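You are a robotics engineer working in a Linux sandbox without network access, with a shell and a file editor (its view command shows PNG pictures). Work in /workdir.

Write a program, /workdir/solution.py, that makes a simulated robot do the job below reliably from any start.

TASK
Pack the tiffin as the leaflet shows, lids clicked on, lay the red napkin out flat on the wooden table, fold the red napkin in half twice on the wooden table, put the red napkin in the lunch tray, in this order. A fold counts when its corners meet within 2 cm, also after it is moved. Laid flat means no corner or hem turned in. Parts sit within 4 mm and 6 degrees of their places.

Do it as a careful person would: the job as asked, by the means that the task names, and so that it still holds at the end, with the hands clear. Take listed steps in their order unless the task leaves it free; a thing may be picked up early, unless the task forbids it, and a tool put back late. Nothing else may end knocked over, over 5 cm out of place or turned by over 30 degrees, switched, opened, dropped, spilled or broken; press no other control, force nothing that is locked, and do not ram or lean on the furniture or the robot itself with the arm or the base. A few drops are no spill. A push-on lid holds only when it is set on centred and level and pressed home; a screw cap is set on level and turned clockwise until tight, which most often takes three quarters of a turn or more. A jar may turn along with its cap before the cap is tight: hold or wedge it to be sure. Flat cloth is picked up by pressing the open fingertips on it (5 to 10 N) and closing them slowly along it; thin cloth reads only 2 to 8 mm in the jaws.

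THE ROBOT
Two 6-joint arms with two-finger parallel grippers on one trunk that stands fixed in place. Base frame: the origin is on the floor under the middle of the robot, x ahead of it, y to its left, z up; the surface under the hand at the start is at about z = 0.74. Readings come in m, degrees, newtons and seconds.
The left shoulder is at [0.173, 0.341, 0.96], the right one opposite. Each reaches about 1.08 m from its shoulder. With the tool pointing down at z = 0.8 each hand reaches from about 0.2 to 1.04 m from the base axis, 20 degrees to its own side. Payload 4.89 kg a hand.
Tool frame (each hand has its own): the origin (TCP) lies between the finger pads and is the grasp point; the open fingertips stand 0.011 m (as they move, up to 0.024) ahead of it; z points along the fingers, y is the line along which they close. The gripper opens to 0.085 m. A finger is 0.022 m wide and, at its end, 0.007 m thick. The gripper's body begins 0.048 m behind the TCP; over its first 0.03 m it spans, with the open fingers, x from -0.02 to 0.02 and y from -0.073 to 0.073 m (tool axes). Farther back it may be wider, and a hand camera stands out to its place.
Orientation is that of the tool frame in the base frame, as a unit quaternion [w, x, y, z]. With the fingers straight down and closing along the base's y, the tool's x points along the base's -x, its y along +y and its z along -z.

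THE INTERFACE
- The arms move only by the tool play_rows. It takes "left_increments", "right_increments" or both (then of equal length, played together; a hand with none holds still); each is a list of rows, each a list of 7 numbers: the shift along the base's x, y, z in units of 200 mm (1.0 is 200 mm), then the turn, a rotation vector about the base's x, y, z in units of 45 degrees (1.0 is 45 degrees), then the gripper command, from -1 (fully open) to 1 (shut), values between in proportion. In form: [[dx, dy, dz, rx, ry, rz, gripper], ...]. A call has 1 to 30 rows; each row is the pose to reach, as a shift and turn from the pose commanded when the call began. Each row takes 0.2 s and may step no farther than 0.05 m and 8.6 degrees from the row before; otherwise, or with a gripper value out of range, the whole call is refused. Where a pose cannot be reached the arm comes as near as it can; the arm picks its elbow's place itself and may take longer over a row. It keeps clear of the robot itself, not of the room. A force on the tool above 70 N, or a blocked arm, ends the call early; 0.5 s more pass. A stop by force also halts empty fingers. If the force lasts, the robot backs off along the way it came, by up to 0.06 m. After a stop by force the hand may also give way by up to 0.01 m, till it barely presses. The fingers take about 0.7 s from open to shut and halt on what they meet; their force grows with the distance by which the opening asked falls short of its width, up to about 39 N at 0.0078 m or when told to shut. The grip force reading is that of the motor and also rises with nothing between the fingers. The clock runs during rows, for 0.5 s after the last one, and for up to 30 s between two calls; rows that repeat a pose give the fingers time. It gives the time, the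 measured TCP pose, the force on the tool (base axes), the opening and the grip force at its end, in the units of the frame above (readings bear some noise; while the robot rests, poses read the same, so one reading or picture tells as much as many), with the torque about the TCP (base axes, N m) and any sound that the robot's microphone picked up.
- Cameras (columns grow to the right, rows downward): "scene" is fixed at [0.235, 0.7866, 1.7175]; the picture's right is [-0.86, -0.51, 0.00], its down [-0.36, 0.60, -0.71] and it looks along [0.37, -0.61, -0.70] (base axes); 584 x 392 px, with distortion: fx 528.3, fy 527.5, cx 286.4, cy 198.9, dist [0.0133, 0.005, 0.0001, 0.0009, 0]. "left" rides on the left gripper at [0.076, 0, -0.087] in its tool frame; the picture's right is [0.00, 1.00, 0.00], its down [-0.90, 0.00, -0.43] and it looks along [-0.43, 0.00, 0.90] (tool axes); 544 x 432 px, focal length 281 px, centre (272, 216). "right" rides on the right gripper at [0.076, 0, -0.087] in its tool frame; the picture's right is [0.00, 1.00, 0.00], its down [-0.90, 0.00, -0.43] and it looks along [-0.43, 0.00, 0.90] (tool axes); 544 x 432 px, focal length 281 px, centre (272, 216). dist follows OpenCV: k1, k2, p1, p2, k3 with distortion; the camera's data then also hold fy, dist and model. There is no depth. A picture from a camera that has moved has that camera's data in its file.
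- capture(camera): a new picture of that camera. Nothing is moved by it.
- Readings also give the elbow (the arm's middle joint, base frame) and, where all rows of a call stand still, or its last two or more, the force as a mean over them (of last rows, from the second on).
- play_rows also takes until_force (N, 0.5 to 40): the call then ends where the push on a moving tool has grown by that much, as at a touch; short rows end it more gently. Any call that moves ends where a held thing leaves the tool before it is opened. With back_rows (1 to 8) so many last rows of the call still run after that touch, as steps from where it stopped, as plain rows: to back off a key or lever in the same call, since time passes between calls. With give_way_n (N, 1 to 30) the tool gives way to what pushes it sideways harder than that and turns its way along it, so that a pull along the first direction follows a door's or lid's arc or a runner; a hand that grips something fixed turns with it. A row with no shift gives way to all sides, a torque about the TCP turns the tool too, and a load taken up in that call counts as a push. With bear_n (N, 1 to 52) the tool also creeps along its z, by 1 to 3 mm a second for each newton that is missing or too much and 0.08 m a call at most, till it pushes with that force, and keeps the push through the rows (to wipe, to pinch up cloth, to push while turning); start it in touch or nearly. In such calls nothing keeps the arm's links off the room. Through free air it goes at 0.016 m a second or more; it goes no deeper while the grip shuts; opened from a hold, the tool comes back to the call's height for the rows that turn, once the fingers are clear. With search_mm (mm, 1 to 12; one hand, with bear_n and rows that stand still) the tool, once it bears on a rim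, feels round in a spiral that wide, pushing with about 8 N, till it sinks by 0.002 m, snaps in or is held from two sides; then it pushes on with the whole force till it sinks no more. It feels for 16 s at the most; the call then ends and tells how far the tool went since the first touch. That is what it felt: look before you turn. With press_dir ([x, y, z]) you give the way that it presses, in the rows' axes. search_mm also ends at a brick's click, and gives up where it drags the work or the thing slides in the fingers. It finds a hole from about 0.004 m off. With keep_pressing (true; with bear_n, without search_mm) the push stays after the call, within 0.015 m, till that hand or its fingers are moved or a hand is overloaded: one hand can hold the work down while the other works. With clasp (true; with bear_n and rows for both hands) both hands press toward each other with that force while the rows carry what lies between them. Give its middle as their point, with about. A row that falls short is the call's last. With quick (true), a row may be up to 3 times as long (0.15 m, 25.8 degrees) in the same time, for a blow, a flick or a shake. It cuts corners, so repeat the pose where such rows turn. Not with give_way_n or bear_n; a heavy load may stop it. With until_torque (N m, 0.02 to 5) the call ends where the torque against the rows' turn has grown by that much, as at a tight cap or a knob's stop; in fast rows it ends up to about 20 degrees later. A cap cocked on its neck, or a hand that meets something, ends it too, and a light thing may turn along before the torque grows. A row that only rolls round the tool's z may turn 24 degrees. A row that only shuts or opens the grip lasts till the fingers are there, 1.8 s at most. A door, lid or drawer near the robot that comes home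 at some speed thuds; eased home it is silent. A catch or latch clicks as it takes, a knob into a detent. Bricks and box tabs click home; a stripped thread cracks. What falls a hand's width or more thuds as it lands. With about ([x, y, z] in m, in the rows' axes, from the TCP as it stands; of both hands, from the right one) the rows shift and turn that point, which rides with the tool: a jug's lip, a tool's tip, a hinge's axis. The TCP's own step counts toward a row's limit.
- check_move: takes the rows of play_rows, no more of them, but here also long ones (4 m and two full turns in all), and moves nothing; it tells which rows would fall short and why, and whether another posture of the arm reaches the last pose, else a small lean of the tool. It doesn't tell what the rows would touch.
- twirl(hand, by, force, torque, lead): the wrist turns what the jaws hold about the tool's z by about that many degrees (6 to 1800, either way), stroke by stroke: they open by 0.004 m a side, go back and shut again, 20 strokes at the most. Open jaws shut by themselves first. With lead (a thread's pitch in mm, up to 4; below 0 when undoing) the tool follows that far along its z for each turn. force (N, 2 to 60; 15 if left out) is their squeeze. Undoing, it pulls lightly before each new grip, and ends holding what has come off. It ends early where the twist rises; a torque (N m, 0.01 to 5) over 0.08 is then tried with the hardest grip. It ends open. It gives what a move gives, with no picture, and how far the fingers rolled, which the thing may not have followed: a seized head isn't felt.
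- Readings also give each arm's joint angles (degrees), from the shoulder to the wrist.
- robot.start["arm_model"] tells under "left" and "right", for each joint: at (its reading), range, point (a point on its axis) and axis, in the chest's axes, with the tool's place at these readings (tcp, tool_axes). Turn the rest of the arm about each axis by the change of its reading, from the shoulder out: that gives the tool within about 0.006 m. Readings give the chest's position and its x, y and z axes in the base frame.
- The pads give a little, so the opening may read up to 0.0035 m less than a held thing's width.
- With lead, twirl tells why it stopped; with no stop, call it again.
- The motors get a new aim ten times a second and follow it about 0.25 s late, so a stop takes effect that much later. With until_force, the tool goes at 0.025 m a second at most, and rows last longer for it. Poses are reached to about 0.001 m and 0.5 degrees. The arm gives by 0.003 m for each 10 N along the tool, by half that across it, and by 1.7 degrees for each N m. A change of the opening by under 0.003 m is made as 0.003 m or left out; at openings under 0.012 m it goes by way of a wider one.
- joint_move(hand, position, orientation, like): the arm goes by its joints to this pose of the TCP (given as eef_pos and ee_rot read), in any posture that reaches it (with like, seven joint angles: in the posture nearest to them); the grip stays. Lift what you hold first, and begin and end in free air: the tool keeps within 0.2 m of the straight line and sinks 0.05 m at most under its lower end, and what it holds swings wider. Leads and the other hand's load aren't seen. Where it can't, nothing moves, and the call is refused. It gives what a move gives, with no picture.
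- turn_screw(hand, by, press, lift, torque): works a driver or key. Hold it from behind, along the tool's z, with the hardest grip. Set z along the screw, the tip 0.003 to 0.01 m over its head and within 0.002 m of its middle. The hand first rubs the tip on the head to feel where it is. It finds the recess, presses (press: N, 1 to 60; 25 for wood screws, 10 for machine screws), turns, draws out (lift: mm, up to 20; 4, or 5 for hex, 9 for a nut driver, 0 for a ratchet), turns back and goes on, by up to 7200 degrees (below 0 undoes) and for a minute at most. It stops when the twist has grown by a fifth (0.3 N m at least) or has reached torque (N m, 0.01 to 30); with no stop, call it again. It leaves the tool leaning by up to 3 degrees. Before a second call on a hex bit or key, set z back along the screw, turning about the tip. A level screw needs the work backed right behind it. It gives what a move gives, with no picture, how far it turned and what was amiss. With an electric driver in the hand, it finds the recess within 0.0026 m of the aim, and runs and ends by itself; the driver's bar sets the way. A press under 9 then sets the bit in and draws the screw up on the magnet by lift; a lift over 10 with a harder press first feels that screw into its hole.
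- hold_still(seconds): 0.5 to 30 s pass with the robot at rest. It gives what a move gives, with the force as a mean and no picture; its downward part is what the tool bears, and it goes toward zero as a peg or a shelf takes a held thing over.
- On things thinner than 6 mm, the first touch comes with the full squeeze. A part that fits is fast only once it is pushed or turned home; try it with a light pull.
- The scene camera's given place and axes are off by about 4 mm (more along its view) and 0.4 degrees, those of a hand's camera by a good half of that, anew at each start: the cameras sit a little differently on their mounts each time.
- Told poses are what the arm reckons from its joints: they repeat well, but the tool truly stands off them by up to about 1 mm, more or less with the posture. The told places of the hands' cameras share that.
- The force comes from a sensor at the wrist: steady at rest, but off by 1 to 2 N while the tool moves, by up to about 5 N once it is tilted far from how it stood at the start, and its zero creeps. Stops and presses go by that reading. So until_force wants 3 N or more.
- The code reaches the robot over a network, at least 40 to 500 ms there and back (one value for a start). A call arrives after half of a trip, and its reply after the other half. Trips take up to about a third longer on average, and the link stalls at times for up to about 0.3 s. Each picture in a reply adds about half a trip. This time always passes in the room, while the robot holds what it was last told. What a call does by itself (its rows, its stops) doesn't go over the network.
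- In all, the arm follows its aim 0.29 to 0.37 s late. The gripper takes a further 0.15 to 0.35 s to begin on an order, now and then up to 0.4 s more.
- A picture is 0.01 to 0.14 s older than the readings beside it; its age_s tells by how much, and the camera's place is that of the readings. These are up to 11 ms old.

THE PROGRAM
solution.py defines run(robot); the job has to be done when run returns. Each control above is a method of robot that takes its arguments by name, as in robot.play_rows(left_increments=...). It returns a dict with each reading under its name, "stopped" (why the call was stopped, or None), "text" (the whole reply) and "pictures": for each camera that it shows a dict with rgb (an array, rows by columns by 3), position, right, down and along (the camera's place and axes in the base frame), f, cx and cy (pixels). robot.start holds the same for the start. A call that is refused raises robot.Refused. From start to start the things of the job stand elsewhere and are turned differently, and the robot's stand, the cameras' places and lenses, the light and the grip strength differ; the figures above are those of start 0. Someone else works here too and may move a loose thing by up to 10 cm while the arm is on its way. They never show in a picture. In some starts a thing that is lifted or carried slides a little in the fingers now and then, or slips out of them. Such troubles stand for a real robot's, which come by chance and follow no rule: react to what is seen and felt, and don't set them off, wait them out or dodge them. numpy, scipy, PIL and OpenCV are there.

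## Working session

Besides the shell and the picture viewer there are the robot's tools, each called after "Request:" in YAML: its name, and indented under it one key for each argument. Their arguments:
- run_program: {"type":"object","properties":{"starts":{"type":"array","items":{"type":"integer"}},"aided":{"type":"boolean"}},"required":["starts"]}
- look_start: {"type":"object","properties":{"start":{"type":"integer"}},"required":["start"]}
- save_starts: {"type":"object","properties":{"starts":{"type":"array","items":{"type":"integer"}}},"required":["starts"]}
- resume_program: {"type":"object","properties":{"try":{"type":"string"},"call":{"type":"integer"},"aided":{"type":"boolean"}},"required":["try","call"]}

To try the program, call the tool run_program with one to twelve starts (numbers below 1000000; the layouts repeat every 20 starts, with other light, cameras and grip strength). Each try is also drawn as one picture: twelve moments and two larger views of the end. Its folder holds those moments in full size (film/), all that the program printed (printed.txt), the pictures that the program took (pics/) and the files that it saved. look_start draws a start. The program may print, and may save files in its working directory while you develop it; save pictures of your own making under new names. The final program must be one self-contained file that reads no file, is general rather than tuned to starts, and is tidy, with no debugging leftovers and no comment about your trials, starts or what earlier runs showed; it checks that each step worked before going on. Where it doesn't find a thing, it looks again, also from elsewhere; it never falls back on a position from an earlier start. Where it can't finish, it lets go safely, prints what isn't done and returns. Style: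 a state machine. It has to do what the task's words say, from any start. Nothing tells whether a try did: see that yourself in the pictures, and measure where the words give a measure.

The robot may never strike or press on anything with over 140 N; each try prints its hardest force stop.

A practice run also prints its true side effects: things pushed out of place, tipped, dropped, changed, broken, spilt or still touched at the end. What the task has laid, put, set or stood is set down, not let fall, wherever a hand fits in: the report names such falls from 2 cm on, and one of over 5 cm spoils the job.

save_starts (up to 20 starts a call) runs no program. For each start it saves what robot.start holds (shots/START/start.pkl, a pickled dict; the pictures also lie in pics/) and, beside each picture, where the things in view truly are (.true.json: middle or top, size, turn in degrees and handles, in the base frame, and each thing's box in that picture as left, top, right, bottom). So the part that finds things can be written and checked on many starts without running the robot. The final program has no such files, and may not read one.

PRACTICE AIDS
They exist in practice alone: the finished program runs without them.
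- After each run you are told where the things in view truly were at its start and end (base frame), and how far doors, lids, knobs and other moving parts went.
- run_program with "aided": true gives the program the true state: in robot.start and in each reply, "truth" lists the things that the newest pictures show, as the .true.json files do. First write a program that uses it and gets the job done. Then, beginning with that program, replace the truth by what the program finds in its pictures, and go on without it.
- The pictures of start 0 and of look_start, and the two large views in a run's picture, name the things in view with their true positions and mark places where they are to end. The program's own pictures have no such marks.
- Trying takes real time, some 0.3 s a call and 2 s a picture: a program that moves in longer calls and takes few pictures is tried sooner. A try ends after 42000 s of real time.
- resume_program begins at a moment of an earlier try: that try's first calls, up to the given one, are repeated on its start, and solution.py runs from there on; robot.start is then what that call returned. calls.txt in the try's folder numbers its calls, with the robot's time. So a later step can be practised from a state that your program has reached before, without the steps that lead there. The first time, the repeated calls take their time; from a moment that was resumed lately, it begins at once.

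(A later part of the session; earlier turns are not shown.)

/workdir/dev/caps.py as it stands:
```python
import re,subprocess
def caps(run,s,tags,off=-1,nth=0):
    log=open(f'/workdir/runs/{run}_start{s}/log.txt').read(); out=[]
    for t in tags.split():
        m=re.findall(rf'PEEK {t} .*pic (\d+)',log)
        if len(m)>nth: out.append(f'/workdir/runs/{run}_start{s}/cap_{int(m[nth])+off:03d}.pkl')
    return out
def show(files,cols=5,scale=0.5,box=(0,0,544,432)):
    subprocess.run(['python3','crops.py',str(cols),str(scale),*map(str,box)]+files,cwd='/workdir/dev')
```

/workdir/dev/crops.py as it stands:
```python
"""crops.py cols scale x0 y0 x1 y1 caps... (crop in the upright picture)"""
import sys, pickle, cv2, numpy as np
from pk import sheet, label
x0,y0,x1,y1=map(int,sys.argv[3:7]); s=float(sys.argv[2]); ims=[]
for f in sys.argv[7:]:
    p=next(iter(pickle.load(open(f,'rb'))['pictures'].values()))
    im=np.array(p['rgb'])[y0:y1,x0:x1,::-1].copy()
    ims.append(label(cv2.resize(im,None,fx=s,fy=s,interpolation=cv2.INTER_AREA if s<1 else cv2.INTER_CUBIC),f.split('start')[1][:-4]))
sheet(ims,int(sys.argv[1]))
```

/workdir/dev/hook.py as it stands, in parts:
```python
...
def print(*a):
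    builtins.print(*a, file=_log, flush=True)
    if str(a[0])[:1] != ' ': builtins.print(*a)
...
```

Request:
run_program:
  starts: [24,28,31,32,39,1,9,10,16,25,33,37]
  aided: true

```text
start 24: the program ran to its end; ended at 739 s after 375 calls; force stops 0; side effects: none; picture: runs/063_start24/film.png
truly, at the start (base frame, m): bottom tiffin tin middle [0.724, 0.169, 0.771], turned -91.0 degrees; mini mayo tub middle [0.609, 0.326, 0.762], turned 130.0 degrees; cooling ring middle [0.731, 0.301, 0.758], turned -91.0 degrees; cutlet tin middle [0.862, 0.166, 0.773], turned -91.0 degrees; white tub lid middle [0.597, 0.098, 0.751], turned -172.0 degrees; tiffin lid middle [0.864, 0.296, 0.765], turned -91.0 degrees; red napkin middle [0.784, -0.093, 0.754], its own corners [[0.951, -0.009, 0.741], [0.944, -0.188, 0.744], [0.619, -0.178, 0.741], [0.623, -0.013, 0.742]], 40% lying open; wooden table top [0.943, -0.095, 0.74], turned -90.0 degrees; lunch tray top [0.741, -0.423, 0.744], turned -90.0 degrees; lunch tray middle [0.741, -0.423, 0.749], turned -90.0 degrees
truly, at the end (base frame, m): bottom tiffin tin middle [0.725, 0.168, 0.771], turned -91.0 degrees; cutlet tin middle [0.724, 0.168, 0.812], turned -92.0 degrees; tiffin lid middle [0.724, 0.168, 0.847], turned -91.0 degrees; red napkin middle [0.751, -0.432, 0.746], its own corners [[0.663, -0.514, 0.745], [0.667, -0.515, 0.745], [0.663, -0.516, 0.749], [0.663, -0.514, 0.746]], 25% lying open; wooden table top [0.943, -0.095, 0.74], turned -90.0 degrees; lunch tray top [0.741, -0.423, 0.744], turned -90.0 degrees; lunch tray middle [0.741, -0.423, 0.749], turned -90.0 degrees; tiffin board middle [0.755, 0.232, 0.744], turned -91.0 degrees

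start 28: the program ran to its end; ended at 743 s after 385 calls; force stops 0; side effects: none; picture: runs/063_start28/film.png
truly, at the start (base frame, m): bottom tiffin tin middle [0.626, 0.169, 0.771], turned -90.0 degrees; mini mayo tub middle [0.48, 0.306, 0.759], turned 49.0 degrees; cooling ring middle [0.631, 0.301, 0.758], turned -90.0 degrees; cutlet tin middle [0.764, 0.169, 0.773], turned -90.0 degrees; white tub lid middle [0.511, 0.089, 0.751], turned 173.0 degrees; tiffin lid middle [0.764, 0.299, 0.765], turned -90.0 degrees; red napkin middle [0.684, -0.093, 0.754], its own corners [[0.851, -0.009, 0.741], [0.844, -0.189, 0.744], [0.519, -0.178, 0.741], [0.523, -0.013, 0.742]], 40% lying open; wooden table top [0.842, -0.095, 0.74], turned -90.0 degrees; lunch tray top [0.641, -0.423, 0.744], turned -90.0 degrees; lunch tray middle [0.641, -0.423, 0.749], turned -90.0 degrees; tiffin board middle [0.656, 0.233, 0.744], turned -90.0 degrees
truly, at the end (base frame, m): tiffin lid middle [0.626, 0.169, 0.847], turned -90.0 degrees; red napkin middle [0.643, -0.426, 0.746], its own corners [[0.557, -0.514, 0.745], [0.563, -0.515, 0.745], [0.557, -0.505, 0.748], [0.557, -0.512, 0.746]], 27% lying open; wooden table top [0.842, -0.095, 0.74], turned -90.0 degrees; lunch tray top [0.641, -0.423, 0.744], turned -90.0 degrees; lunch tray middle [0.641, -0.423, 0.749], turned -90.0 degrees; tiffin board middle [0.656, 0.233, 0.744], turned -90.0 degrees
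While putting a part in the tiffin: the cooling ring is not between the fingers

start 31: the program ran to its end; ended at 719 s after 352 calls; force stops 0; side effects: none; picture: runs/063_start31/film.png
truly, at the start (base frame, m): bottom tiffin tin middle [0.577, 0.216, 0.771], turned -87.0 degrees; mini mayo tub middle [0.472, 0.372, 0.762], turned -89.0 degrees; cooling ring middle [0.576, 0.348, 0.758], turned -87.0 degrees; cutlet tin middle [0.715, 0.223, 0.773], turned -87.0 degrees; white tub lid middle [0.438, 0.252, 0.754], turned 176.0 degrees; tiffin lid middle [0.709, 0.353, 0.765], turned -87.0 degrees; red napkin middle [0.634, -0.043, 0.754], its own corners [[0.801, 0.041, 0.741], [0.794, -0.139, 0.744], [0.469, -0.128, 0.741], [0.473, 0.037, 0.742]], 40% lying open; wooden table top [0.792, -0.045, 0.74], turned -90.0 degrees; lunch tray top [0.591, -0.373, 0.744], turned -90.0 degrees; tiffin board middle [0.604, 0.282, 0.744], turned -87.0 degrees; lunch tray middle [0.591, -0.373, 0.749], turned -90.0 degrees
truly, at the end (base frame, m): bottom tiffin tin middle [0.578, 0.216, 0.771], turned -87.0 degrees; cutlet tin middle [0.578, 0.216, 0.812], turned -87.0 degrees; tiffin lid middle [0.578, 0.216, 0.847], turned -87.0 degrees; red napkin middle [0.59, -0.373, 0.746], its own corners [[0.502, -0.457, 0.746], [0.503, -0.456, 0.745], [0.506, -0.457, 0.749], [0.505, -0.458, 0.746]], 25% lying open; wooden table top [0.792, -0.045, 0.74], turned -90.0 degrees; lunch tray top [0.591, -0.373, 0.744], turned -90.0 degrees; lunch tray middle [0.591, -0.373, 0.749], turned -90.0 degrees; tiffin board middle [0.604, 0.282, 0.744], turned -87.0 degrees

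start 32: the program ran to its end; ended at 584 s after 368 calls; force stops 0; side effects: none; picture: runs/063_start32/film.png
truly, at the start (base frame, m): bottom tiffin tin middle [0.626, 0.319, 0.771], turned -90.0 degrees; mini mayo tub middle [0.482, 0.408, 0.76], turned -43.0 degrees; cooling ring middle [0.631, 0.451, 0.758], turned -90.0 degrees; cutlet tin middle [0.764, 0.319, 0.773], turned -90.0 degrees; white tub lid middle [0.526, 0.333, 0.755], turned -90.0 degrees; tiffin lid middle [0.764, 0.449, 0.765], turned -90.0 degrees; red napkin middle [0.684, 0.057, 0.754], its own corners [[0.851, 0.141, 0.741], [0.844, -0.039, 0.744], [0.519, -0.028, 0.741], [0.523, 0.137, 0.742]], 40% lying open; wooden table top [0.842, 0.055, 0.74], turned -90.0 degrees; lunch tray top [0.641, -0.273, 0.744], turned -90.0 degrees; lunch tray middle [0.641, -0.273, 0.749], turned -90.0 degrees; tiffin board middle [0.656, 0.383, 0.744], turned -90.0 degrees
truly, at the end (base frame, m): bottom tiffin tin middle [0.627, 0.319, 0.771], turned -90.0 degrees; cutlet tin middle [0.627, 0.319, 0.812], turned -90.0 degrees; tiffin lid middle [0.627, 0.319, 0.847], turned -90.0 degrees; red napkin middle [0.644, -0.275, 0.747], its own corners [[0.565, -0.36, 0.745], [0.566, -0.36, 0.745], [0.557, -0.359, 0.748], [0.556, -0.361, 0.745]], 26% lying open; wooden table top [0.842, 0.055, 0.74], turned -90.0 degrees; lunch tray top [0.641, -0.273, 0.744], turned -90.0 degrees; lunch tray middle [0.641, -0.273, 0.749], turned -90.0 degrees; tiffin board middle [0.656, 0.383, 0.744], turned -90.0 degrees
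While putting a part in the tiffin: the tiffin lid slipped out of the fingers

start 39: the program ran to its end; ended at 559 s after 348 calls; force stops 0; side effects: none; picture: runs/063_start39/film.png
truly, at the start (base frame, m): bottom tiffin tin middle [0.576, 0.169, 0.771], turned -90.0 degrees; mini mayo tub middle [0.449, 0.321, 0.762], turned 167.0 degrees; cooling ring middle [0.581, 0.301, 0.758], turned -90.0 degrees; cutlet tin middle [0.714, 0.169, 0.773], turned -90.0 degrees; white tub lid middle [0.444, 0.11, 0.752], turned -18.0 degrees; tiffin lid middle [0.714, 0.299, 0.765], turned -90.0 degrees; red napkin middle [0.634, -0.093, 0.754], its own corners [[0.801, -0.009, 0.741], [0.794, -0.189, 0.744], [0.469, -0.178, 0.741], [0.473, -0.013, 0.742]], 40% lying open; wooden table top [0.792, -0.095, 0.74], turned -90.0 degrees; lunch tray top [0.591, -0.423, 0.744], turned -90.0 degrees; lunch tray middle [0.591, -0.423, 0.749], turned -90.0 degrees; tiffin board middle [0.606, 0.233, 0.744], turned -90.0 degrees; tiffin leaflet middle [0.981, 0.025, 0.873], turned -90.0 degrees
truly, at the end (base frame, m): bottom tiffin tin middle [0.577, 0.169, 0.771], turned -90.0 degrees; cutlet tin middle [0.576, 0.168, 0.812], turned -90.0 degrees; tiffin lid middle [0.576, 0.168, 0.847], turned -90.0 degrees; red napkin middle [0.598, -0.424, 0.746], its own corners [[0.513, -0.509, 0.746], [0.512, -0.51, 0.745], [0.516, -0.51, 0.749], [0.515, -0.509, 0.747]], 25% lying open; wooden table top [0.792, -0.095, 0.74], turned -90.0 degrees; lunch tray top [0.591, -0.423, 0.744], turned -90.0 degrees; lunch tray middle [0.591, -0.423, 0.749], turned -90.0 degrees; tiffin board middle [0.606, 0.233, 0.744], turned -90.0 degrees

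start 1: the program ran to its end; ended at 657 s after 334 calls; force stops 0; side effects: none; picture: runs/063_start1/film.png
truly, at the start (base frame, m): bottom tiffin tin middle [0.576, 0.119, 0.771], turned -90.0 degrees; mini mayo tub middle [0.446, 0.218, 0.762], turned -34.0 degrees; cooling ring middle [0.581, 0.251, 0.758], turned -90.0 degrees; cutlet tin middle [0.714, 0.119, 0.773], turned -90.0 degrees; white tub lid middle [0.471, 0.113, 0.755], turned 20.0 degrees; tiffin lid middle [0.714, 0.249, 0.765], turned -90.0 degrees; red napkin middle [0.634, -0.143, 0.754], its own corners [[0.801, -0.059, 0.741], [0.794, -0.238, 0.744], [0.469, -0.228, 0.741], [0.473, -0.063, 0.742]], 40% lying open; wooden table top [0.793, -0.145, 0.74], turned -90.0 degrees; lunch tray top [0.591, -0.473, 0.744], turned -90.0 degrees; tiffin board middle [0.606, 0.183, 0.744], turned -90.0 degrees; lunch tray middle [0.591, -0.473, 0.749], turned -90.0 degrees; tiffin leaflet middle [0.981, -0.025, 0.873], turned -90.0 degrees
truly, at the end (base frame, m): bottom tiffin tin middle [0.577, 0.119, 0.771], turned -90.0 degrees; cutlet tin middle [0.576, 0.118, 0.812], turned -90.0 degrees; tiffin lid middle [0.576, 0.118, 0.847], turned -90.0 degrees; red napkin middle [0.589, -0.474, 0.747], its own corners [[0.505, -0.562, 0.745], [0.507, -0.554, 0.745], [0.506, -0.559, 0.748], [0.505, -0.559, 0.746]], 26% lying open; wooden table top [0.793, -0.145, 0.74], turned -90.0 degrees; lunch tray top [0.591, -0.473, 0.744], turned -90.0 degrees; lunch tray middle [0.591, -0.473, 0.749], turned -90.0 degrees; tiffin board middle [0.606, 0.183, 0.744], turned -90.0 degrees

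start 9: the program ran to its end; ended at 557 s after 361 calls; force stops 0; side effects: none; picture: runs/063_start9/film.png
truly, at the start (base frame, m): bottom tiffin tin middle [0.526, 0.319, 0.771], turned -90.0 degrees; mini mayo tub middle [0.425, 0.401, 0.762], turned -75.0 degrees; cooling ring middle [0.531, 0.451, 0.758], turned -90.0 degrees; cutlet tin middle [0.664, 0.319, 0.773], turned -90.0 degrees; white tub lid middle [0.389, 0.257, 0.751], turned -57.0 degrees; tiffin lid middle [0.664, 0.449, 0.765], turned -90.0 degrees; red napkin middle [0.584, 0.057, 0.754], its own corners [[0.751, 0.141, 0.741], [0.744, -0.039, 0.744], [0.419, -0.028, 0.741], [0.423, 0.137, 0.742]], 40% lying open; wooden table top [0.742, 0.055, 0.74], turned -90.0 degrees; lunch tray top [0.541, -0.273, 0.744], turned -90.0 degrees; tiffin board middle [0.556, 0.383, 0.744], turned -90.0 degrees; lunch tray middle [0.541, -0.273, 0.749], turned -90.0 degrees; tiffin leaflet middle [0.931, 0.175, 0.873], turned -90.0 degrees
truly, at the end (base frame, m): bottom tiffin tin middle [0.527, 0.319, 0.771], turned -90.0 degrees; cutlet tin middle [0.526, 0.319, 0.812], turned -90.0 degrees; tiffin lid middle [0.526, 0.319, 0.847], turned -90.0 degrees; red napkin middle [0.521, -0.267, 0.75], its own corners [[0.442, -0.359, 0.745], [0.53, -0.201, 0.745], [0.431, -0.355, 0.747], [0.431, -0.359, 0.745]], 25% lying open; wooden table top [0.742, 0.055, 0.74], turned -90.0 degrees; lunch tray top [0.539, -0.273, 0.744], turned -90.0 degrees; lunch tray middle [0.539, -0.273, 0.749], turned -90.0 degrees; tiffin board middle [0.556, 0.383, 0.744], turned -90.0 degrees

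start 10: the program ran to its end; ended at 791 s after 412 calls; force stops 0; side effects: none; picture: runs/063_start10/film.png
truly, at the start (base frame, m): bottom tiffin tin middle [0.607, 0.177, 0.768], turned 86.0 degrees; mini mayo tub middle [0.529, 0.447, 0.76], turned 50.0 degrees; cooling ring middle [0.679, 0.405, 0.758], turned -89.0 degrees; cutlet tin middle [0.813, 0.274, 0.773], turned -89.0 degrees; white tub lid middle [0.575, 0.286, 0.755], turned -89.0 degrees; tiffin lid middle [0.812, 0.404, 0.765], turned -89.0 degrees; red napkin middle [0.734, 0.007, 0.754], its own corners [[0.901, 0.091, 0.741], [0.894, -0.089, 0.744], [0.569, -0.078, 0.741], [0.573, 0.087, 0.742]], 40% lying open; wooden table top [0.892, 0.005, 0.74], turned -90.0 degrees; lunch tray top [0.691, -0.323, 0.744], turned -90.0 degrees; tiffin board middle [0.705, 0.337, 0.744], turned -89.0 degrees; lunch tray middle [0.691, -0.323, 0.749], turned -90.0 degrees
truly, at the end (base frame, m): bottom tiffin tin middle [0.681, 0.275, 0.771], turned 86.0 degrees; cutlet tin middle [0.68, 0.274, 0.812], turned -89.0 degrees; red napkin middle [0.771, 0.084, 0.744], its own corners [[0.655, 0.055, 0.742], [0.686, 0.027, 0.741], [0.681, -0.001, 0.746], [0.677, 0.009, 0.743]], 29% lying open; wooden table top [0.892, 0.005, 0.74], turned -90.0 degrees; lunch tray top [0.691, -0.323, 0.744], turned -90.0 degrees; lunch tray middle [0.691, -0.323, 0.749], turned -90.0 degrees; tiffin leaflet middle [1.081, 0.125, 0.873], turned -90.0 degrees; tiffin board middle [0.705, 0.337, 0.744], turned -89.0 degrees
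While putting the napkin in the tray: the napkin is not in the fingers
While putting the napkin in the tray: the napkin is not in the fingers
STOPPED SPREAD

start 16: the program ran to its end; ended at 599 s after 351 calls; force stops 0; side effects: none; picture: runs/063_start16/film.png
truly, at the start (base frame, m): bottom tiffin tin middle [0.599, 0.126, 0.771], turned -49.0 degrees; mini mayo tub middle [0.543, 0.335, 0.762], turned -146.0 degrees; cooling ring middle [0.681, 0.301, 0.758], turned -90.0 degrees; cutlet tin middle [0.814, 0.169, 0.773], turned -90.0 degrees; white tub lid middle [0.556, 0.25, 0.755], turned 65.0 degrees; tiffin lid middle [0.814, 0.299, 0.765], turned -90.0 degrees; red napkin middle [0.734, -0.093, 0.754], its own corners [[0.901, -0.009, 0.741], [0.894, -0.188, 0.744], [0.569, -0.178, 0.741], [0.573, -0.013, 0.742]], 40% lying open; wooden table top [0.893, -0.095, 0.74], turned -90.0 degrees; lunch tray top [0.691, -0.423, 0.744], turned -90.0 degrees; lunch tray middle [0.691, -0.423, 0.749], turned -90.0 degrees; tiffin board middle [0.706, 0.233, 0.744], turned -90.0 degrees
truly, at the end (base frame, m): bottom tiffin tin middle [0.636, 0.18, 0.771], turned -50.0 degrees; cutlet tin middle [0.636, 0.179, 0.812], turned -90.0 degrees; tiffin lid middle [0.636, 0.179, 0.847], turned -90.0 degrees; red napkin middle [0.692, -0.427, 0.747], its own corners [[0.609, -0.515, 0.746], [0.612, -0.513, 0.745], [0.61, -0.509, 0.749], [0.609, -0.512, 0.747]], 26% lying open; wooden table top [0.893, -0.095, 0.74], turned -90.0 degrees; lunch tray top [0.691, -0.423, 0.744], turned -90.0 degrees; lunch tray middle [0.691, -0.423, 0.749], turned -90.0 degrees; tiffin board middle [0.706, 0.233, 0.744], turned -90.0 degrees

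start 25: the program ran to its end; ended at 619 s after 388 calls; force stops 0; side effects: none; picture: runs/063_start25/film.png
truly, at the start (base frame, m): bottom tiffin tin middle [0.726, 0.277, 0.771], turned -90.0 degrees; mini mayo tub middle [0.581, 0.424, 0.759], turned 161.0 degrees; cooling ring middle [0.731, 0.409, 0.758], turned -90.0 degrees; cutlet tin middle [0.864, 0.277, 0.773], turned -90.0 degrees; white tub lid middle [0.592, 0.307, 0.755], turned -14.0 degrees; tiffin lid middle [0.864, 0.407, 0.765], turned -90.0 degrees; red napkin middle [0.784, 0.007, 0.754], its own corners [[0.951, 0.091, 0.741], [0.944, -0.089, 0.744], [0.619, -0.078, 0.741], [0.623, 0.087, 0.742]], 40% lying open; wooden table top [0.942, 0.005, 0.74], turned -90.0 degrees; lunch tray middle [0.741, -0.323, 0.749], turned -90.0 degrees; tiffin board middle [0.756, 0.341, 0.744], turned -90.0 degrees
truly, at the end (base frame, m): bottom tiffin tin middle [0.728, 0.276, 0.771], turned -99.0 degrees; cutlet tin middle [0.727, 0.275, 0.812], turned -90.0 degrees; tiffin lid middle [0.727, 0.275, 0.847], turned -90.0 degrees; red napkin middle [0.743, -0.326, 0.747], its own corners [[0.658, -0.412, 0.745], [0.656, -0.405, 0.745], [0.665, -0.416, 0.747], [0.661, -0.414, 0.746]], 26% lying open; wooden table top [0.942, 0.005, 0.74], turned -90.0 degrees; lunch tray top [0.741, -0.323, 0.744], turned -90.0 degrees; lunch tray middle [0.741, -0.323, 0.749], turned -90.0 degrees; tiffin board middle [0.756, 0.341, 0.744], turned -90.0 degrees
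While putting a part in the tiffin: the mayo tub is not between the fingers
While putting a part in the tiffin: the cutlet tin is not between the fingers
SEARCHED cutlet tin [-0.2 -1.3  0.1]

start 33: the program ran to its end; ended at 580 s after 364 calls; force stops 0; side effects: none; picture: runs/063_start33/film.png
truly, at the start (base frame, m): bottom tiffin tin middle [0.576, 0.219, 0.771], turned -90.0 degrees; mini mayo tub middle [0.432, 0.317, 0.76], turned -93.0 degrees; cooling ring middle [0.581, 0.351, 0.758], turned -90.0 degrees; cutlet tin middle [0.714, 0.219, 0.773], turned -90.0 degrees; white tub lid middle [0.464, 0.175, 0.755], turned -19.0 degrees; tiffin lid middle [0.714, 0.349, 0.765], turned -90.0 degrees; red napkin middle [0.634, -0.043, 0.754], its own corners [[0.801, 0.041, 0.741], [0.794, -0.139, 0.744], [0.469, -0.128, 0.741], [0.473, 0.037, 0.742]], 40% lying open; wooden table top [0.792, -0.045, 0.74], turned -90.0 degrees; lunch tray top [0.577, -0.374, 0.744], turned -90.0 degrees; tiffin board middle [0.606, 0.283, 0.744], turned -90.0 degrees; lunch tray middle [0.577, -0.374, 0.749], turned -90.0 degrees; tiffin leaflet middle [0.981, 0.075, 0.873], turned -90.0 degrees
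truly, at the end (base frame, m): bottom tiffin tin middle [0.576, 0.219, 0.771], turned -90.0 degrees; cutlet tin middle [0.577, 0.219, 0.812], turned -90.0 degrees; tiffin lid middle [0.577, 0.219, 0.847], turned -90.0 degrees; red napkin middle [0.577, -0.373, 0.746], its own corners [[0.495, -0.461, 0.746], [0.492, -0.461, 0.745], [0.497, -0.458, 0.749], [0.493, -0.456, 0.746]], 25% lying open; wooden table top [0.792, -0.045, 0.74], turned -90.0 degrees; lunch tray top [0.577, -0.374, 0.744], turned -90.0 degrees; lunch tray middle [0.577, -0.374, 0.749], turned -90.0 degrees; tiffin board middle [0.606, 0.283, 0.744], turned -90.0 degrees
While putting a part in the tiffin: the cooling ring is not between the fingers

start 37: the program ran to its end; ended at 394 s after 221 calls; force stops 0; side effects: none; picture: runs/063_start37/film.png
truly, at the start (base frame, m): bottom tiffin tin middle [0.676, 0.269, 0.771], turned -90.0 degrees; mini mayo tub middle [0.56, 0.361, 0.762], turned -123.0 degrees; cooling ring middle [0.681, 0.401, 0.758], turned -90.0 degrees; cutlet tin middle [0.814, 0.269, 0.773], turned -90.0 degrees; white tub lid middle [0.566, 0.259, 0.755], turned -45.0 degrees; tiffin lid middle [0.814, 0.399, 0.765], turned -90.0 degrees; red napkin middle [0.734, 0.007, 0.754], its own corners [[0.901, 0.091, 0.741], [0.894, -0.089, 0.744], [0.569, -0.078, 0.741], [0.573, 0.087, 0.742]], 40% lying open; wooden table top [0.892, 0.005, 0.74], turned -90.0 degrees; lunch tray top [0.691, -0.323, 0.744], turned -90.0 degrees; tiffin board middle [0.706, 0.333, 0.744], turned -90.0 degrees; lunch tray middle [0.691, -0.323, 0.749], turned -90.0 degrees
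truly, at the end (base frame, m): bottom tiffin tin middle [0.677, 0.269, 0.771], turned -90.0 degrees; cutlet tin middle [0.677, 0.268, 0.812], turned -90.0 degrees; tiffin lid middle [0.677, 0.268, 0.847], turned -90.0 degrees; red napkin middle [0.757, -0.058, 0.75], its own corners [[0.928, -0.106, 0.741], [0.886, -0.132, 0.741], [0.594, 0.03, 0.741], [0.64, 0.061, 0.742]], 29% lying open; wooden table top [0.892, 0.005, 0.74], turned -90.0 degrees; lunch tray top [0.691, -0.323, 0.744], turned -90.0 degrees; lunch tray middle [0.691, -0.323, 0.749], turned -90.0 degrees; tiffin leaflet middle [1.081, 0.125, 0.873], turned -90.0 degrees; tiffin board middle [0.706, 0.333, 0.744], turned -90.0 degrees
While making the first fold: the napkin is not in the fingers
STOPPED SPREAD
```

```bash
cd /workdir; for s in 9 10 37; do echo == $s; sed -n '/STATE FIND_TRAY/,$p' runs/063_start$s/log.txt | grep -E 'SEEN|PEEK|STATE|^[^ ]' | grep -v 'STATE INSPECT' | sed -e 's/ open [0-9.]*//' -e 's/ PEEK//' -e 's/\. / /g' | cut -c1-235 | awk '/FOLD_ONCE/{f=1} f'; done
```

```text
== 9
 STATE FOLD_ONCE 5 348.9 call 218
 up1 376,2,26 372,1,23 15,-21,35 21,24,31 top 201 PAIRS 5 46 gaps 0.002 0.002 pic 69 call 228
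 down1 375,93,2 370,93,1 11,75,1 17,85,9 top 25 PAIRS 5 14 gaps 0.002 0.002 pic 69 call 233
 SEEN 374,92 374,-84 22,-88 16,88 share 0.509 skew -2 sides [176 352 176 358.] dents [1 0 3 4.] | TRUE 375,93,2 370,93,1 12,75,1 18,86,9 top 16 PAIRS 5 15 pic 71 call 241
 STATE DRAW_TO_EDGE 5 392.7 call 241
 SEEN 341,79 333,-96 0,-90 0,87 share 0.485 skew 0 sides [175 333 177 340.] dents [2 0 1 0.] | TRUE 341,78,2 337,79,1 -17,77,-11 -16,85,7 top 13 PAIRS 4 20 pic 74 call 253
 drawn 0.1
 STATE FOLD_TWICE 5 412.0 call 253
 choice -39
 under 341,78,2 337,79,1 -13,77,-11 -15,85,8 top 13 PAIRS 4 21 gaps 0.0604 0.0604 pic 77 call 262
 shut 338,75,1 335,76,1 -9,74,25 -8,83,24 top 25 PAIRS 3 9 gaps 0.002 0.0023 pic 79 call 268
 lift2 338,75,1 335,76,1 18,73,68 19,82,67 top 68 PAIRS 3 9 gaps 0.002 0.0023 pic 81 call 271
 choice 15
 off 337,76,1 335,76,1 348,69,5 348,76,1 top 19 SPREAD 15 gaps 0.03 0.0304 pic 83 call 280
 SEEN 346,76 346,-100 168,-98 171,79 share 0.254 skew -1 sides [176 178 177 175.] dents [1 9 0 0.] | TRUE 337,76,1 335,76,1 348,69,5 348,76,1 top 19 SPREAD 15 pic 85 call 286
 STATE TURN_ROUND 5 451.7 call 286
 SEEN 227,90 230,-85 50,-90 50,85 share 0.256 skew 4 sides [175 181 175 178.] dents [ 1  2  2 10.] | TRUE 60,-89,1 63,-90,1 49,-83,5 49,-89,1 top 20 SPREAD 16 pic 88 call 302
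 STATE DRAW_TO_EDGE 5 487.0 call 302
 SEEN 161,88 161,-88 0,-88 0,86 share 0.230 skew 2 sides [176 161 173 161.] dents [1 0 0 0.] | TRUE -7,-89,1 -4,-90,0 -18,-83,5 -18,-89,0 top 18 SPREAD 16 pic 91 call 314
 drawn 0.1
 STATE PUT_IN_TRAY 5 505.1 call 314
 choice -39
 under -7,-89,1 -4,-90,0 -18,-83,5 -18,-89,0 top 18 SPREAD 16 gaps 0.0604 0.0604 pic 94 call 323
 shut -2,-89,13 -4,-88,7 -10,-82,25 -10,-88,24 top 28 SPREAD 20 gaps 0.0026 0.0026 pic 96 call 329
 lift3 27,-88,75 -5,-60,1 19,-82,87 19,-87,85 top 90 SPREAD 92 gaps 0.0026 0.0023 pic 98 call 332
 choice (0.08, -25)
 trayshift [-27   0   0.]
 choice (0.08, -25)
 trayshift [27  0  0.]
 choice (0.08, -25)
 trayshift [-27   0   0.]
 choice -20
 off 91,-400,4 179,-242,4 80,-396,7 80,-400,4 top 22 DIAG -174 gaps 0.0297 0.0297 pic 106 call 356
 STATE CHECK_TRAY 5 551.0 call 358
 SEEN 260,-223 257,-400 85,-397 79,-230 share 0.247 skew 1 sides [177 172 168 181.] dents [5 9 0 3.] | TRUE 91,-400,5 179,-242,5 80,-396,7 80,-400,5 top 22 DIAG -175 pic 107 call 361
== 10
 STATE FOLD_ONCE 5 449.9 call 229
 up1 385,-4,34 360,-19,9 10,-14,28 30,13,28 top 198 PAIRS 38 34 gaps 0.002 0.0016 pic 72 call 239
 down1 386,83,1 351,95,1 11,88,1 30,89,11 top 23 PAIRS 37 21 gaps 0.002 0.0016 pic 72 call 244
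 SEEN 382,117 375,-67 22,-81 12,89 share 0.517 skew 16 sides [184 353 171 372.] dents [30  0  8  2.] | TRUE 385,83,1 351,95,1 11,88,1 30,89,11 top 15 PAIRS 36 21 pic 74 call 252
 STATE DRAW_TO_EDGE 5 503.3 call 252
 SEEN 351,101 337,-84 0,-79 0,91 share 0.494 skew 14 sides [186 337 170 351.] dents [26  0  0  0.] | TRUE 354,67,1 321,81,0 -16,90,-9 -1,91,9 top 14 PAIRS 36 23 pic 77 call 264
 drawn 0.8
 STATE FOLD_TWICE 5 524.6 call 264
 choice -39
 under 354,67,1 321,81,0 -14,91,-9 -1,91,9 top 14 PAIRS 36 22 gaps 0.0604 0.0604 pic 80 call 273
 shut 352,66,1 320,80,0 -9,87,25 2,91,13 top 25 PAIRS 35 17 gaps 0.002 0.002 pic 82 call 279
 lift2 352,66,1 320,80,0 19,89,70 27,93,56 top 70 PAIRS 35 17 gaps 0.002 0.002 pic 84 call 282
 choice 10
 off 367,61,1 334,82,1 358,100,4 344,104,1 top 22 SPREAD 49 gaps 0.03 0.03 pic 86 call 292
 SEEN 362,101 340,-94 169,-61 183,112 share 0.267 skew -6 sides [196 174 174 180.] dents [8 9 1 0.] | TRUE 367,61,1 334,82,1 358,100,4 344,104,1 top 22 SPREAD 49 pic 88 call 298
 STATE TURN_ROUND 5 575.0 call 298
 SEEN 221,88 230,-84 38,-98 47,99 share 0.273 skew 2 sides [173 192 197 174.] dents [ 0  0 15  6.] | TRUE 40,-61,1 76,-78,1 55,-98,3 69,-101,1 top 22 SPREAD 49 pic 91 call 314
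 STATE DRAW_TO_EDGE 5 614.5 call 314
 SEEN 156,96 172,-77 0,-100 0,96 share 0.249 skew 6 sides [174 174 196 155.] dents [0 0 4 0.] | TRUE -16,-63,-4 19,-78,1 -1,-99,3 13,-101,1 top 21 SPREAD 48 pic 94 call 326
 drawn -0.6
 STATE PUT_IN_TRAY 5 636.5 call 326
 choice -39
 under -16,-63,-4 19,-78,1 -1,-99,3 13,-101,1 top 21 SPREAD 48 gaps 0.0604 0.0604 pic 97 call 335
 shut -18,-62,1 19,-78,1 0,-99,4 13,-101,1 top 29 SPREAD 50 gaps 0.002 0.0 pic 99 call 341
While putting the napkin in the tray: the napkin is not in the fingers
 SEEN 188,93 150,-78 -4,-51 10,147 share 0.257 skew -26 sides [175 156 198 186.] dents [ 0  0  4 18.] | TRUE -25,-6,-7 4,-33,1 -20,-46,5 -8,-53,0 top 17 SPREAD 50 pic 101 call 350
 STATE DRAW_TO_EDGE 5 679.4 call 350
 SEEN 217,97 215,-76 20,-80 45,117 share 0.274 skew 7 sides [173 195 198 173.] dents [ 0  0 22  5.] | TRUE 25,-42,2 61,-62,1 42,-80,6 54,-84,1 top 17 SPREAD 51 pic 104 call 362
 STATE DRAW_TO_EDGE 5 701.4 call 362
 SEEN 161,110 177,-62 0,-85 0,112 share 0.256 skew 5 sides [173 178 197 160.] dents [0 0 3 0.] | TRUE -13,-47,-5 22,-63,1 5,-84,7 17,-86,1 top 16 SPREAD 50 pic 107 call 374
 drawn 3.1
 STATE PUT_IN_TRAY 5 722.9 call 374
 choice -39
 under -13,-47,-5 22,-63,1 5,-84,7 17,-86,1 top 16 SPREAD 50 gaps 0.0608 0.0608 pic 110 call 383
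 shut -14,-46,-4 22,-63,1 5,-83,6 17,-86,1 top 23 SPREAD 51 gaps 0.002 0.0 pic 112 call 389
While putting the napkin in the tray: the napkin is not in the fingers
 SEEN 190,109 155,-66 -4,-36 11,159 share 0.260 skew -25 sides [178 162 196 186.] dents [ 0  0  4 20.] | TRUE -24,8,2 8,-20,1 -14,-33,7 -4,-40,0 top 28 SPREAD 52 pic 114 call 398
 STATE SPREAD 5 761.3 call 398
 SEEN 371,165 342,-5 139,15 206,219 share 0.283 skew 15 sides [172 204 215 174.] dents [ 0  1 40  8.] | TRUE 156,65,2 187,37,1 182,9,6 178,19,3 top 29 SPREAD 62 pic 117 call 412
 STATE SPREAD 5 790.7 call 412
STOPPED SPREAD
== 37
 STATE FOLD_ONCE 5 321.4 call 188
 up1 397,12,71 369,12,39 19,-15,29 46,11,30 top 201 PAIRS 43 37 gaps 0.002 0.0016 pic 63 call 199
While making the first fold: the napkin is not in the fingers
 SEEN 323,111 258,2 0,102 0,183 share 0.253 skew 7 sides [127 277  81 330.] dents [11 13 14  0.] | TRUE 310,67,1 284,57,1 -31,166,-19 6,203,2 top 63 PAIRS 28 56 pic 65 call 208
 STATE SPREAD 5 366.8 call 208
 SEEN 429,-76 367,-189 74,-13 128,49 share 0.284 skew 23 sides [129 342  82 326.] dents [ 0 19 48  3.] | TRUE 429,-100,1 387,-126,1 95,36,1 141,67,2 top 57 PAIRS 49 55 pic 68 call 221
 STATE SPREAD 5 393.4 call 221
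STOPPED SPREAD
```

```bash
cd /workdir/dev && python3 - <<'EOF'
from caps import *
f=[]
for s,n in ((9,1),(10,1),(10,2)): f+=caps('063',s,'under shut',-1,n)+caps('063',s,'under shut',0,n)+caps('063',s,'lift3',0)
show(f,5,0.6,(70,0,474,400))
EOF
```

```text
(no output)
```

View /workdir/v/a.png

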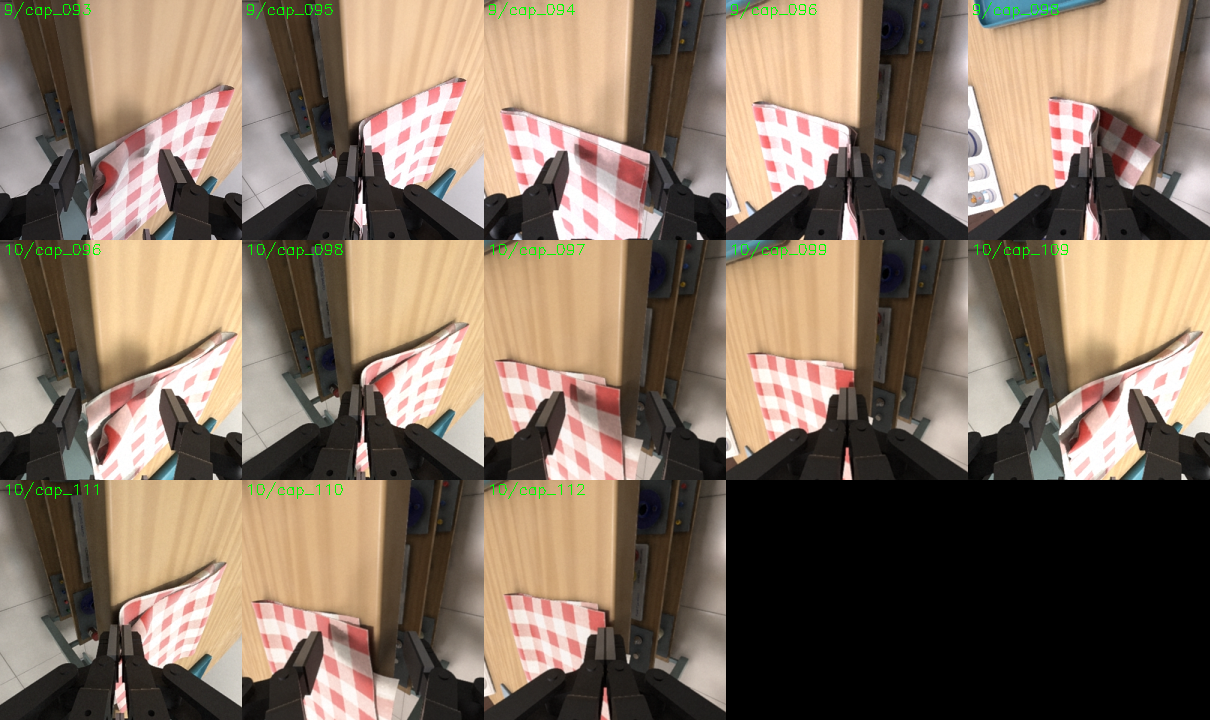

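```bash
cd /workdir && for s in 10 37 16; do echo == $s; sed -n '/STATE FIND_TRAY/,/STATE FOLD_ONCE/p' runs/063_start$s/log.txt | grep -E 'SEEN' | tail -2 | sed -e 's/ open [0-9.]*//' -e 's/\. / /g' | cut -c1-235;  sed -n '/STATE FOLD_ONCE/,/PEEK up1/p' runs/063_start$s/log.txt | grep -E ' r p=|SEEN' | tail -8 | cut -c1-170; done; for d in runs/063_*; do echo $d $(grep -m1 'PEEK up1' $d/log.txt | sed 's/.*PAIRS//;s/pic.*//') $(grep -m1 'PEEK down1' $d/log.txt | sed 's/.*down1//;s/top.*//'); done
```

```text
== 10
 SEEN 375,173 367,-171 25,-176 22,168 share 0.976 skew 11 sides [344 342 344 352.] dents [1 1 7 4.] | TRUE 380,174,1 370,-178,1 32,-186,1 28,166,7 top 10 DIAG 16 pic 68 call 215
 SEEN 374,172 374,-177 25,-175 21,172 share 0.994 skew -5 sides [348 348 346 352.] dents [2 2 3 1.] | TRUE 380,171,1 379,-181,1 29,-184,1 24,170,10 top 10 DIAG -0 pic 71 call 229
      t=454.9 r p=[0.8569, -0.0141, 0.9104] e=[ 0.1 -1.2  0.4] F=[-0.3, 0.9, 0.0] g=0.042/0.0    
      t=457.3 r p=[0.8565, -0.0134, 0.7953] e=[-0.3 -0.5 -0.2] F=[-0.6, 0.6, -0.1] g=0.042/0.1    
      t=459.4 r p=[0.8563, -0.0132, 0.7716] e=[-0.5 -0.3  0.1] F=[-0.4, 0.2, -0.4] g=0.042/0.0    
      t=461.6 r p=[0.8567, -0.0123, 0.7646] e=[-0.1  0.6 -6.9] F=[-2.7, 0.7, 10.4] g=0.0428/2.3 {'bear_n': 10}   
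      t=469.4 r p=[0.8572, -0.0123, 0.7669] e=[0.5 0.  2.3] F=[-1.1, 1.9, 11.2] g=0.0132/1.0 {'bear_n': 10}   
      t=475.7 r p=[0.8574, -0.0122, 0.7678] e=[0.2 0.1 0.9] F=[-1.9, 1.8, 9.7] g=0.002/31.9 {'bear_n': 10}   
      t=477.5 r p=[0.8574, -0.0122, 0.7678] e=[0. 0. 0.] F=[-2.7, 2.0, 9.3] g=0.002/32.1    
      t=481.1 r p=[0.856, -0.0196, 0.95] e=[ 0.1 -1.4 -5.8] F=[-1.2, 1.2, -1.5] g=0.0016/32.1    
== 37
 SEEN 391,179 421,-189 63,-51 75,68 share 0.654 skew -30 sides [370 384 120 335.] dents [11 45  0  0.] | TRUE 385,175,1 377,-175,8 50,-63,1 66,75,7 top 34 DIAG 12 pic 51 call 156
 SEEN 373,174 371,-172 22,-170 22,174 share 0.985 skew 0 sides [346 349 344 351.] dents [1 0 4 4.] | TRUE 380,174,1 376,-176,1 22,-178,1 28,172,7 top 7 DIAG 10 pic 62 call 188
      t=328.2 r p=[0.855, -0.004, 0.7959] e=[0.  1.3 0.4] F=[0.0, 0.4, -0.2] g=0.0421/0.1    
      t=329.8 r p=[0.8547, -0.0038, 0.7721] e=[-0.3  1.5  0.6] F=[-0.3, 0.5, -0.2] g=0.0421/0.1    
      t=332.8 r p=[0.8551, -0.0037, 0.7646] e=[ 0.4  0.1 -7.5] F=[-1.0, 0.2, 10.6] g=0.0433/1.0 {'bear_n': 10}   
      t=334.5 r p=[0.8554, -0.0046, 0.7659] e=[ 0.3 -0.9  1.3] F=[-0.1, 0.0, 1.3] g=0.0339/0.4 {'bear_n': 10}   row 3 (left hand): the held thing left the tool; the comma
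      t=337.9 r p=[0.856, -0.0042, 0.767] e=[ 0.9 -0.5  2.4] F=[-0.7, -2.2, 11.4] g=0.0137/2.3 {'bear_n': 10}   
      t=344.1 r p=[0.8554, -0.0031, 0.7668] e=[-0.6  1.1 -0.2] F=[-0.3, 0.0, 9.1] g=0.002/2.6 {'bear_n': 10}   
      t=345.7 r p=[0.8554, -0.0031, 0.7668] e=[0. 0. 0.] F=[-0.4, 0.4, 9.1] g=0.002/3.5    
      t=349.2 r p=[0.855, -0.0149, 0.9503] e=[-0.4 -0.7 -5.5] F=[0.7, 0.8, -0.6] g=0.0016/2.5    
== 16
 SEEN 371,174 373,-173 25,-180 21,164 share 0.987 skew 7 sides [347 348 345 350.] dents [2 0 3 5.] | TRUE 377,175,1 381,-176,1 26,-185,1 26,165,7 top 7 DIAG 11 pic 65 call 201
 SEEN 371,171 378,-178 26,-181 20,168 share 1.003 skew -5 sides [349 352 349 350.] dents [3 0 1 2.] | TRUE 378,172,1 383,-180,1 27,-186,1 23,168,9 top 9 DIAG 1 pic 68 call 215
      t=378.7 r p=[0.858, -0.1128, 0.9099] e=[-0.4  0.6 -0.1] F=[-0.6, -0.8, 0.3] g=0.0428/0.1    
      t=380.2 r p=[0.8585, -0.1131, 0.7953] e=[ 0.1  0.3 -0.2] F=[-0.6, -0.8, 1.0] g=0.0428/0.0    
      t=381.8 r p=[0.8584, -0.1129, 0.7714] e=[ 0.   0.5 -0.1] F=[-0.6, -0.9, 0.9] g=0.0423/0.1    
      t=384.6 r p=[0.859, -0.1129, 0.7642] e=[ 0.6  0.5 -7.3] F=[-1.7, -1.1, 11.0] g=0.0428/2.2 {'bear_n': 10}   
      t=390.4 r p=[0.859, -0.1136, 0.7667] e=[ 0.  -0.7  2.5] F=[-0.5, -0.8, 10.5] g=0.0131/0.7 {'bear_n': 10}   
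      t=396.7 r p=[0.8592, -0.1134, 0.7666] e=[ 0.2  0.2 -0.1] F=[-0.1, -1.0, 10.2] g=0.0039/5.7 {'bear_n': 10}   
      t=398.3 r p=[0.8592, -0.1134, 0.7666] e=[0. 0. 0.] F=[-0.5, -1.1, 10.0] g=0.0039/5.9    
      t=401.7 r p=[0.8572, -0.1171, 0.9506] e=[-0.6  0.4 -5.2] F=[0.2, -0.4, 0.8] g=0.0021/40.8    
runs/063_start1 9 37 gaps 0.002 0.0024 382,88,1 377,80,1 24,87,1 25,89,7
runs/063_start10 38 34 gaps 0.002 0.0016 386,83,1 351,95,1 11,88,1 30,89,11
runs/063_start16 6 27 gaps 0.0021 0.0021 382,88,1 378,87,1 19,82,1 26,91,10
runs/063_start24 16 36 gaps 0.0021 0.0021 383,89,1 377,89,1 18,93,1 26,91,9
runs/063_start25 23 48 gaps 0.0019 0.0016 377,93,1 377,86,1 20,86,1 21,85,7
runs/063_start28 8 26 gaps 0.0019 0.0019 381,92,1 373,93,1 15,79,1 24,91,10
runs/063_start31 15 32 gaps 0.0023 0.002 379,91,1 377,88,1 19,87,1 25,90,10
runs/063_start32 4 26 gaps 0.0022 0.0025 375,93,1 373,94,1 15,81,1 19,85,10
runs/063_start33 4 21 gaps 0.002 0.002 377,92,2 377,93,1 19,87,1 22,88,10
runs/063_start37 43 37 gaps 0.002 0.0016
runs/063_start39 4 34 gaps 0.0019 0.0019 382,94,2 380,95,1 21,96,1 24,95,8
runs/063_start9 5 46 gaps 0.002 0.002 375,93,2 370,93,1 11,75,1 17,85,9
```

```bash
cd /workdir && python3 - <<'EOF'
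import cv2,glob,numpy as np
rows=[]
for s in (10,37):
    f=sorted(glob.glob(f'runs/063_start{s}/sheet_*.png'))[2:5]
    rows.append(np.hstack([cv2.imread(x)[50:450,50:450] for x in f]))
cv2.imwrite('v/a.png',np.vstack(rows))
EOF
```

```text
(no output)
```

View /workdir/v/a.png

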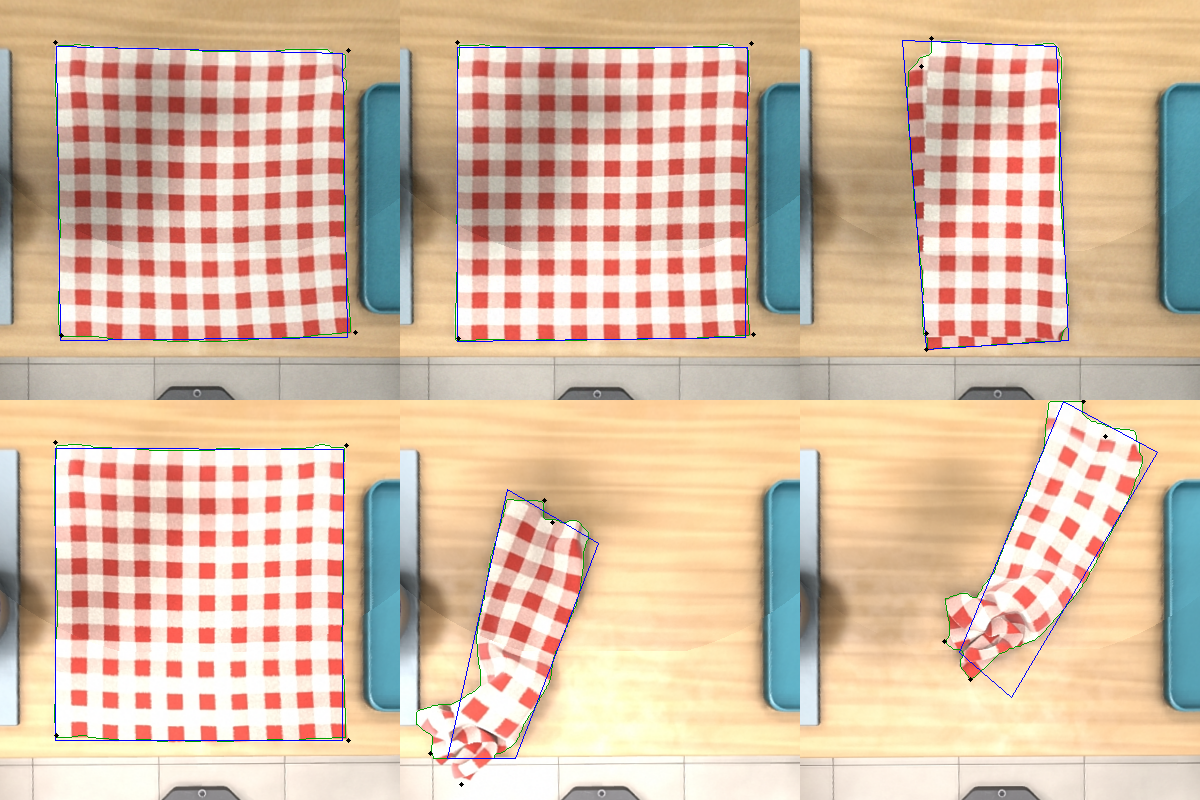

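```bash
cd /workdir && sed -n '/PEEK up1/,/While/p' runs/063_start37/log.txt | cut -c1-190 | head -12; python3 - <<'EOF'
import re,glob,numpy as np
def C(l): return np.array([[int(v) for v in c.split(',')] for c in re.findall(r'-?\d+,-?\d+,-?\d+',l)])
for d in sorted(glob.glob('runs/063_*')):
    t=open(d+'/log.txt').read()
    if 'STATE FOLD_TWICE' not in t: continue
    edge=float(re.search(r' edge (\S+)',t)[1]); lane=float(re.search(r' lane (\S+)',t)[1])
    pre=[l for l in t[:t.index('STATE FOLD_TWICE')].split('\n') if 'SEEN' in l][-1]
    u=t[t.index('STATE FOLD_TWICE'):]; L=u.split('\n')
    i=next(k for k,l in enumerate(L) if 'PEEK off' in l)
    ps=[eval(re.search(r'p=(\[.*?\])',l)[1]) for l in L[:i] if ' l p=' in l]
    sh=C(next(l for l in L if 'PEEK shut' in l)); off=C(L[i]); b=C(pre)
    print(d[14:], 'seen',pre.split()[1],'true',b[0,:2],b[1,:2],'near',b[2],b[3],'shut far',sh[:2,0],'z',sh[2:,2],'tcp',round((ps[-3][0]-edge)*1000),'off',*off[:,:2],re.findall(r'choice (-?\d+)',u)[:2], re.findall(r'trayshift \[(.*?)0?\.?\]',u))
EOF
```

```text
 PEEK up1 397,12,71 369,12,39 19,-15,29 46,11,30 top 201 open 0.14 PAIRS 43 37 gaps 0.002 0.0016 pic 63 call 199
      t=351.6 l p=[0.5362, 0.0822, 0.941] e=[ -0.6 -52.8   3.7] F=[-2.4, -0.1, 0.7] g=0.002/20.7    row 8 (right hand): the held thing left the tool; the commanded pose is no 
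      t=351.6 r p=[0.8555, 0.0819, 0.9417] e=[  0.1 -53.6   3.6] F=[0.9, 1.2, 0.2] g=0.0004/0.0    row 8 (right hand): the held thing left the tool; the commanded pose is no 
      t=353.3 l p=[0.5368, 0.1356, 0.9372] e=[-0.   0.6 -0.1] F=[-2.3, 0.5, 1.0] g=0.002/21.3    
      t=353.3 r p=[0.8554, 0.1355, 0.9385] e=[ 0.  -0.   0.4] F=[1.4, 0.9, 0.4] g=0.0004/0.0    
While making the first fold: the napkin is not in the fingers
1 seen 336,87 true [339  87] [336  80] near [-16  87  -9] [-18  90  -2] shut far [338 335] z [22 24] tcp 321 off [342  89] [339  81] [339  85] [342  86] ['-39', '15'] ['3. 0. ']
10 seen 351,101 true [354  67] [321  81] near [-16  90  -9] [-1 91  9] shut far [352 320] z [25 13] tcp 333 off [367  61] [334  82] [358 100] [344 104] ['-39', '10'] []
16 seen 343,87 true [345  87] [341  86] near [-15  82  -9] [-12  92   8] shut far [340 337] z [22 21] tcp 323 off [350  84] [347  82] [350  75] [350  82] ['-39', '5'] ['6. 3. ']
24 seen 342,91 true [343  92] [338  93] near [-15  94  -9] [-13  92   6] shut far [342 338] z [23 21] tcp 319 off [350  90] [346  91] [352  92] [351  90] ['-39', '-5'] ['-16.5  -3.    0. ', '24. -3.  ', '-9.  3.  ']
25 seen 338,94 true [339  94] [340  87] near [-15  87  -9] [-17  87  -2] shut far [339 340] z [22 24] tcp 317 off [342  94] [343  87] [342  94] [346  93] ['-39', '0'] ['0. 0. ']
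28 seen 343,86 true [346  87] [339  88] near [-16  79  -8] [-11  91   7] shut far [343 337] z [23 21] tcp 327 off [343  85] [337  86] [346  75] [345  83] ['-39', '15'] ['6. 3. ']
31 seen 339,92 true [341  90] [340  87] near [-15  87  -9] [-14  91   6] shut far [340 339] z [22 21] tcp 324 off [344  90] [342  87] [342  89] [342  91] ['-39', '15'] ['3. 0. ']
32 seen 338,90 true [340  87] [338  88] near [-17  82  -9] [-16  87   9] shut far [335 333] z [23 23] tcp 324 off [334  83] [334  84] [344  82] [345  85] ['-39', '15'] ['3. 0. ']
33 seen 336,90 true [339  92] [339  92] near [-14  88 -11] [-17  88   7] shut far [338 339] z [23 25] tcp 321 off [338  93] [339  93] [340  89] [343  89] ['-39', '15'] ['0. 0. ']
39 seen 340,95 true [340  96] [339  97] near [-16  96  -9] [-16  97  -1] shut far [340 339] z [21 22] tcp 324 off [341  97] [339  97] [342  97] [342  96] ['-39', '15'] ['0. 0. ']
9 seen 341,79 true [341  78] [337  79] near [-17  77 -11] [-16  85   7] shut far [338 335] z [25 24] tcp 324 off [337  76] [335  76] [348  69] [348  76] ['-39', '15'] ['-27.   0.   ', '27.  0.  ', '-27.   0.   ']
```

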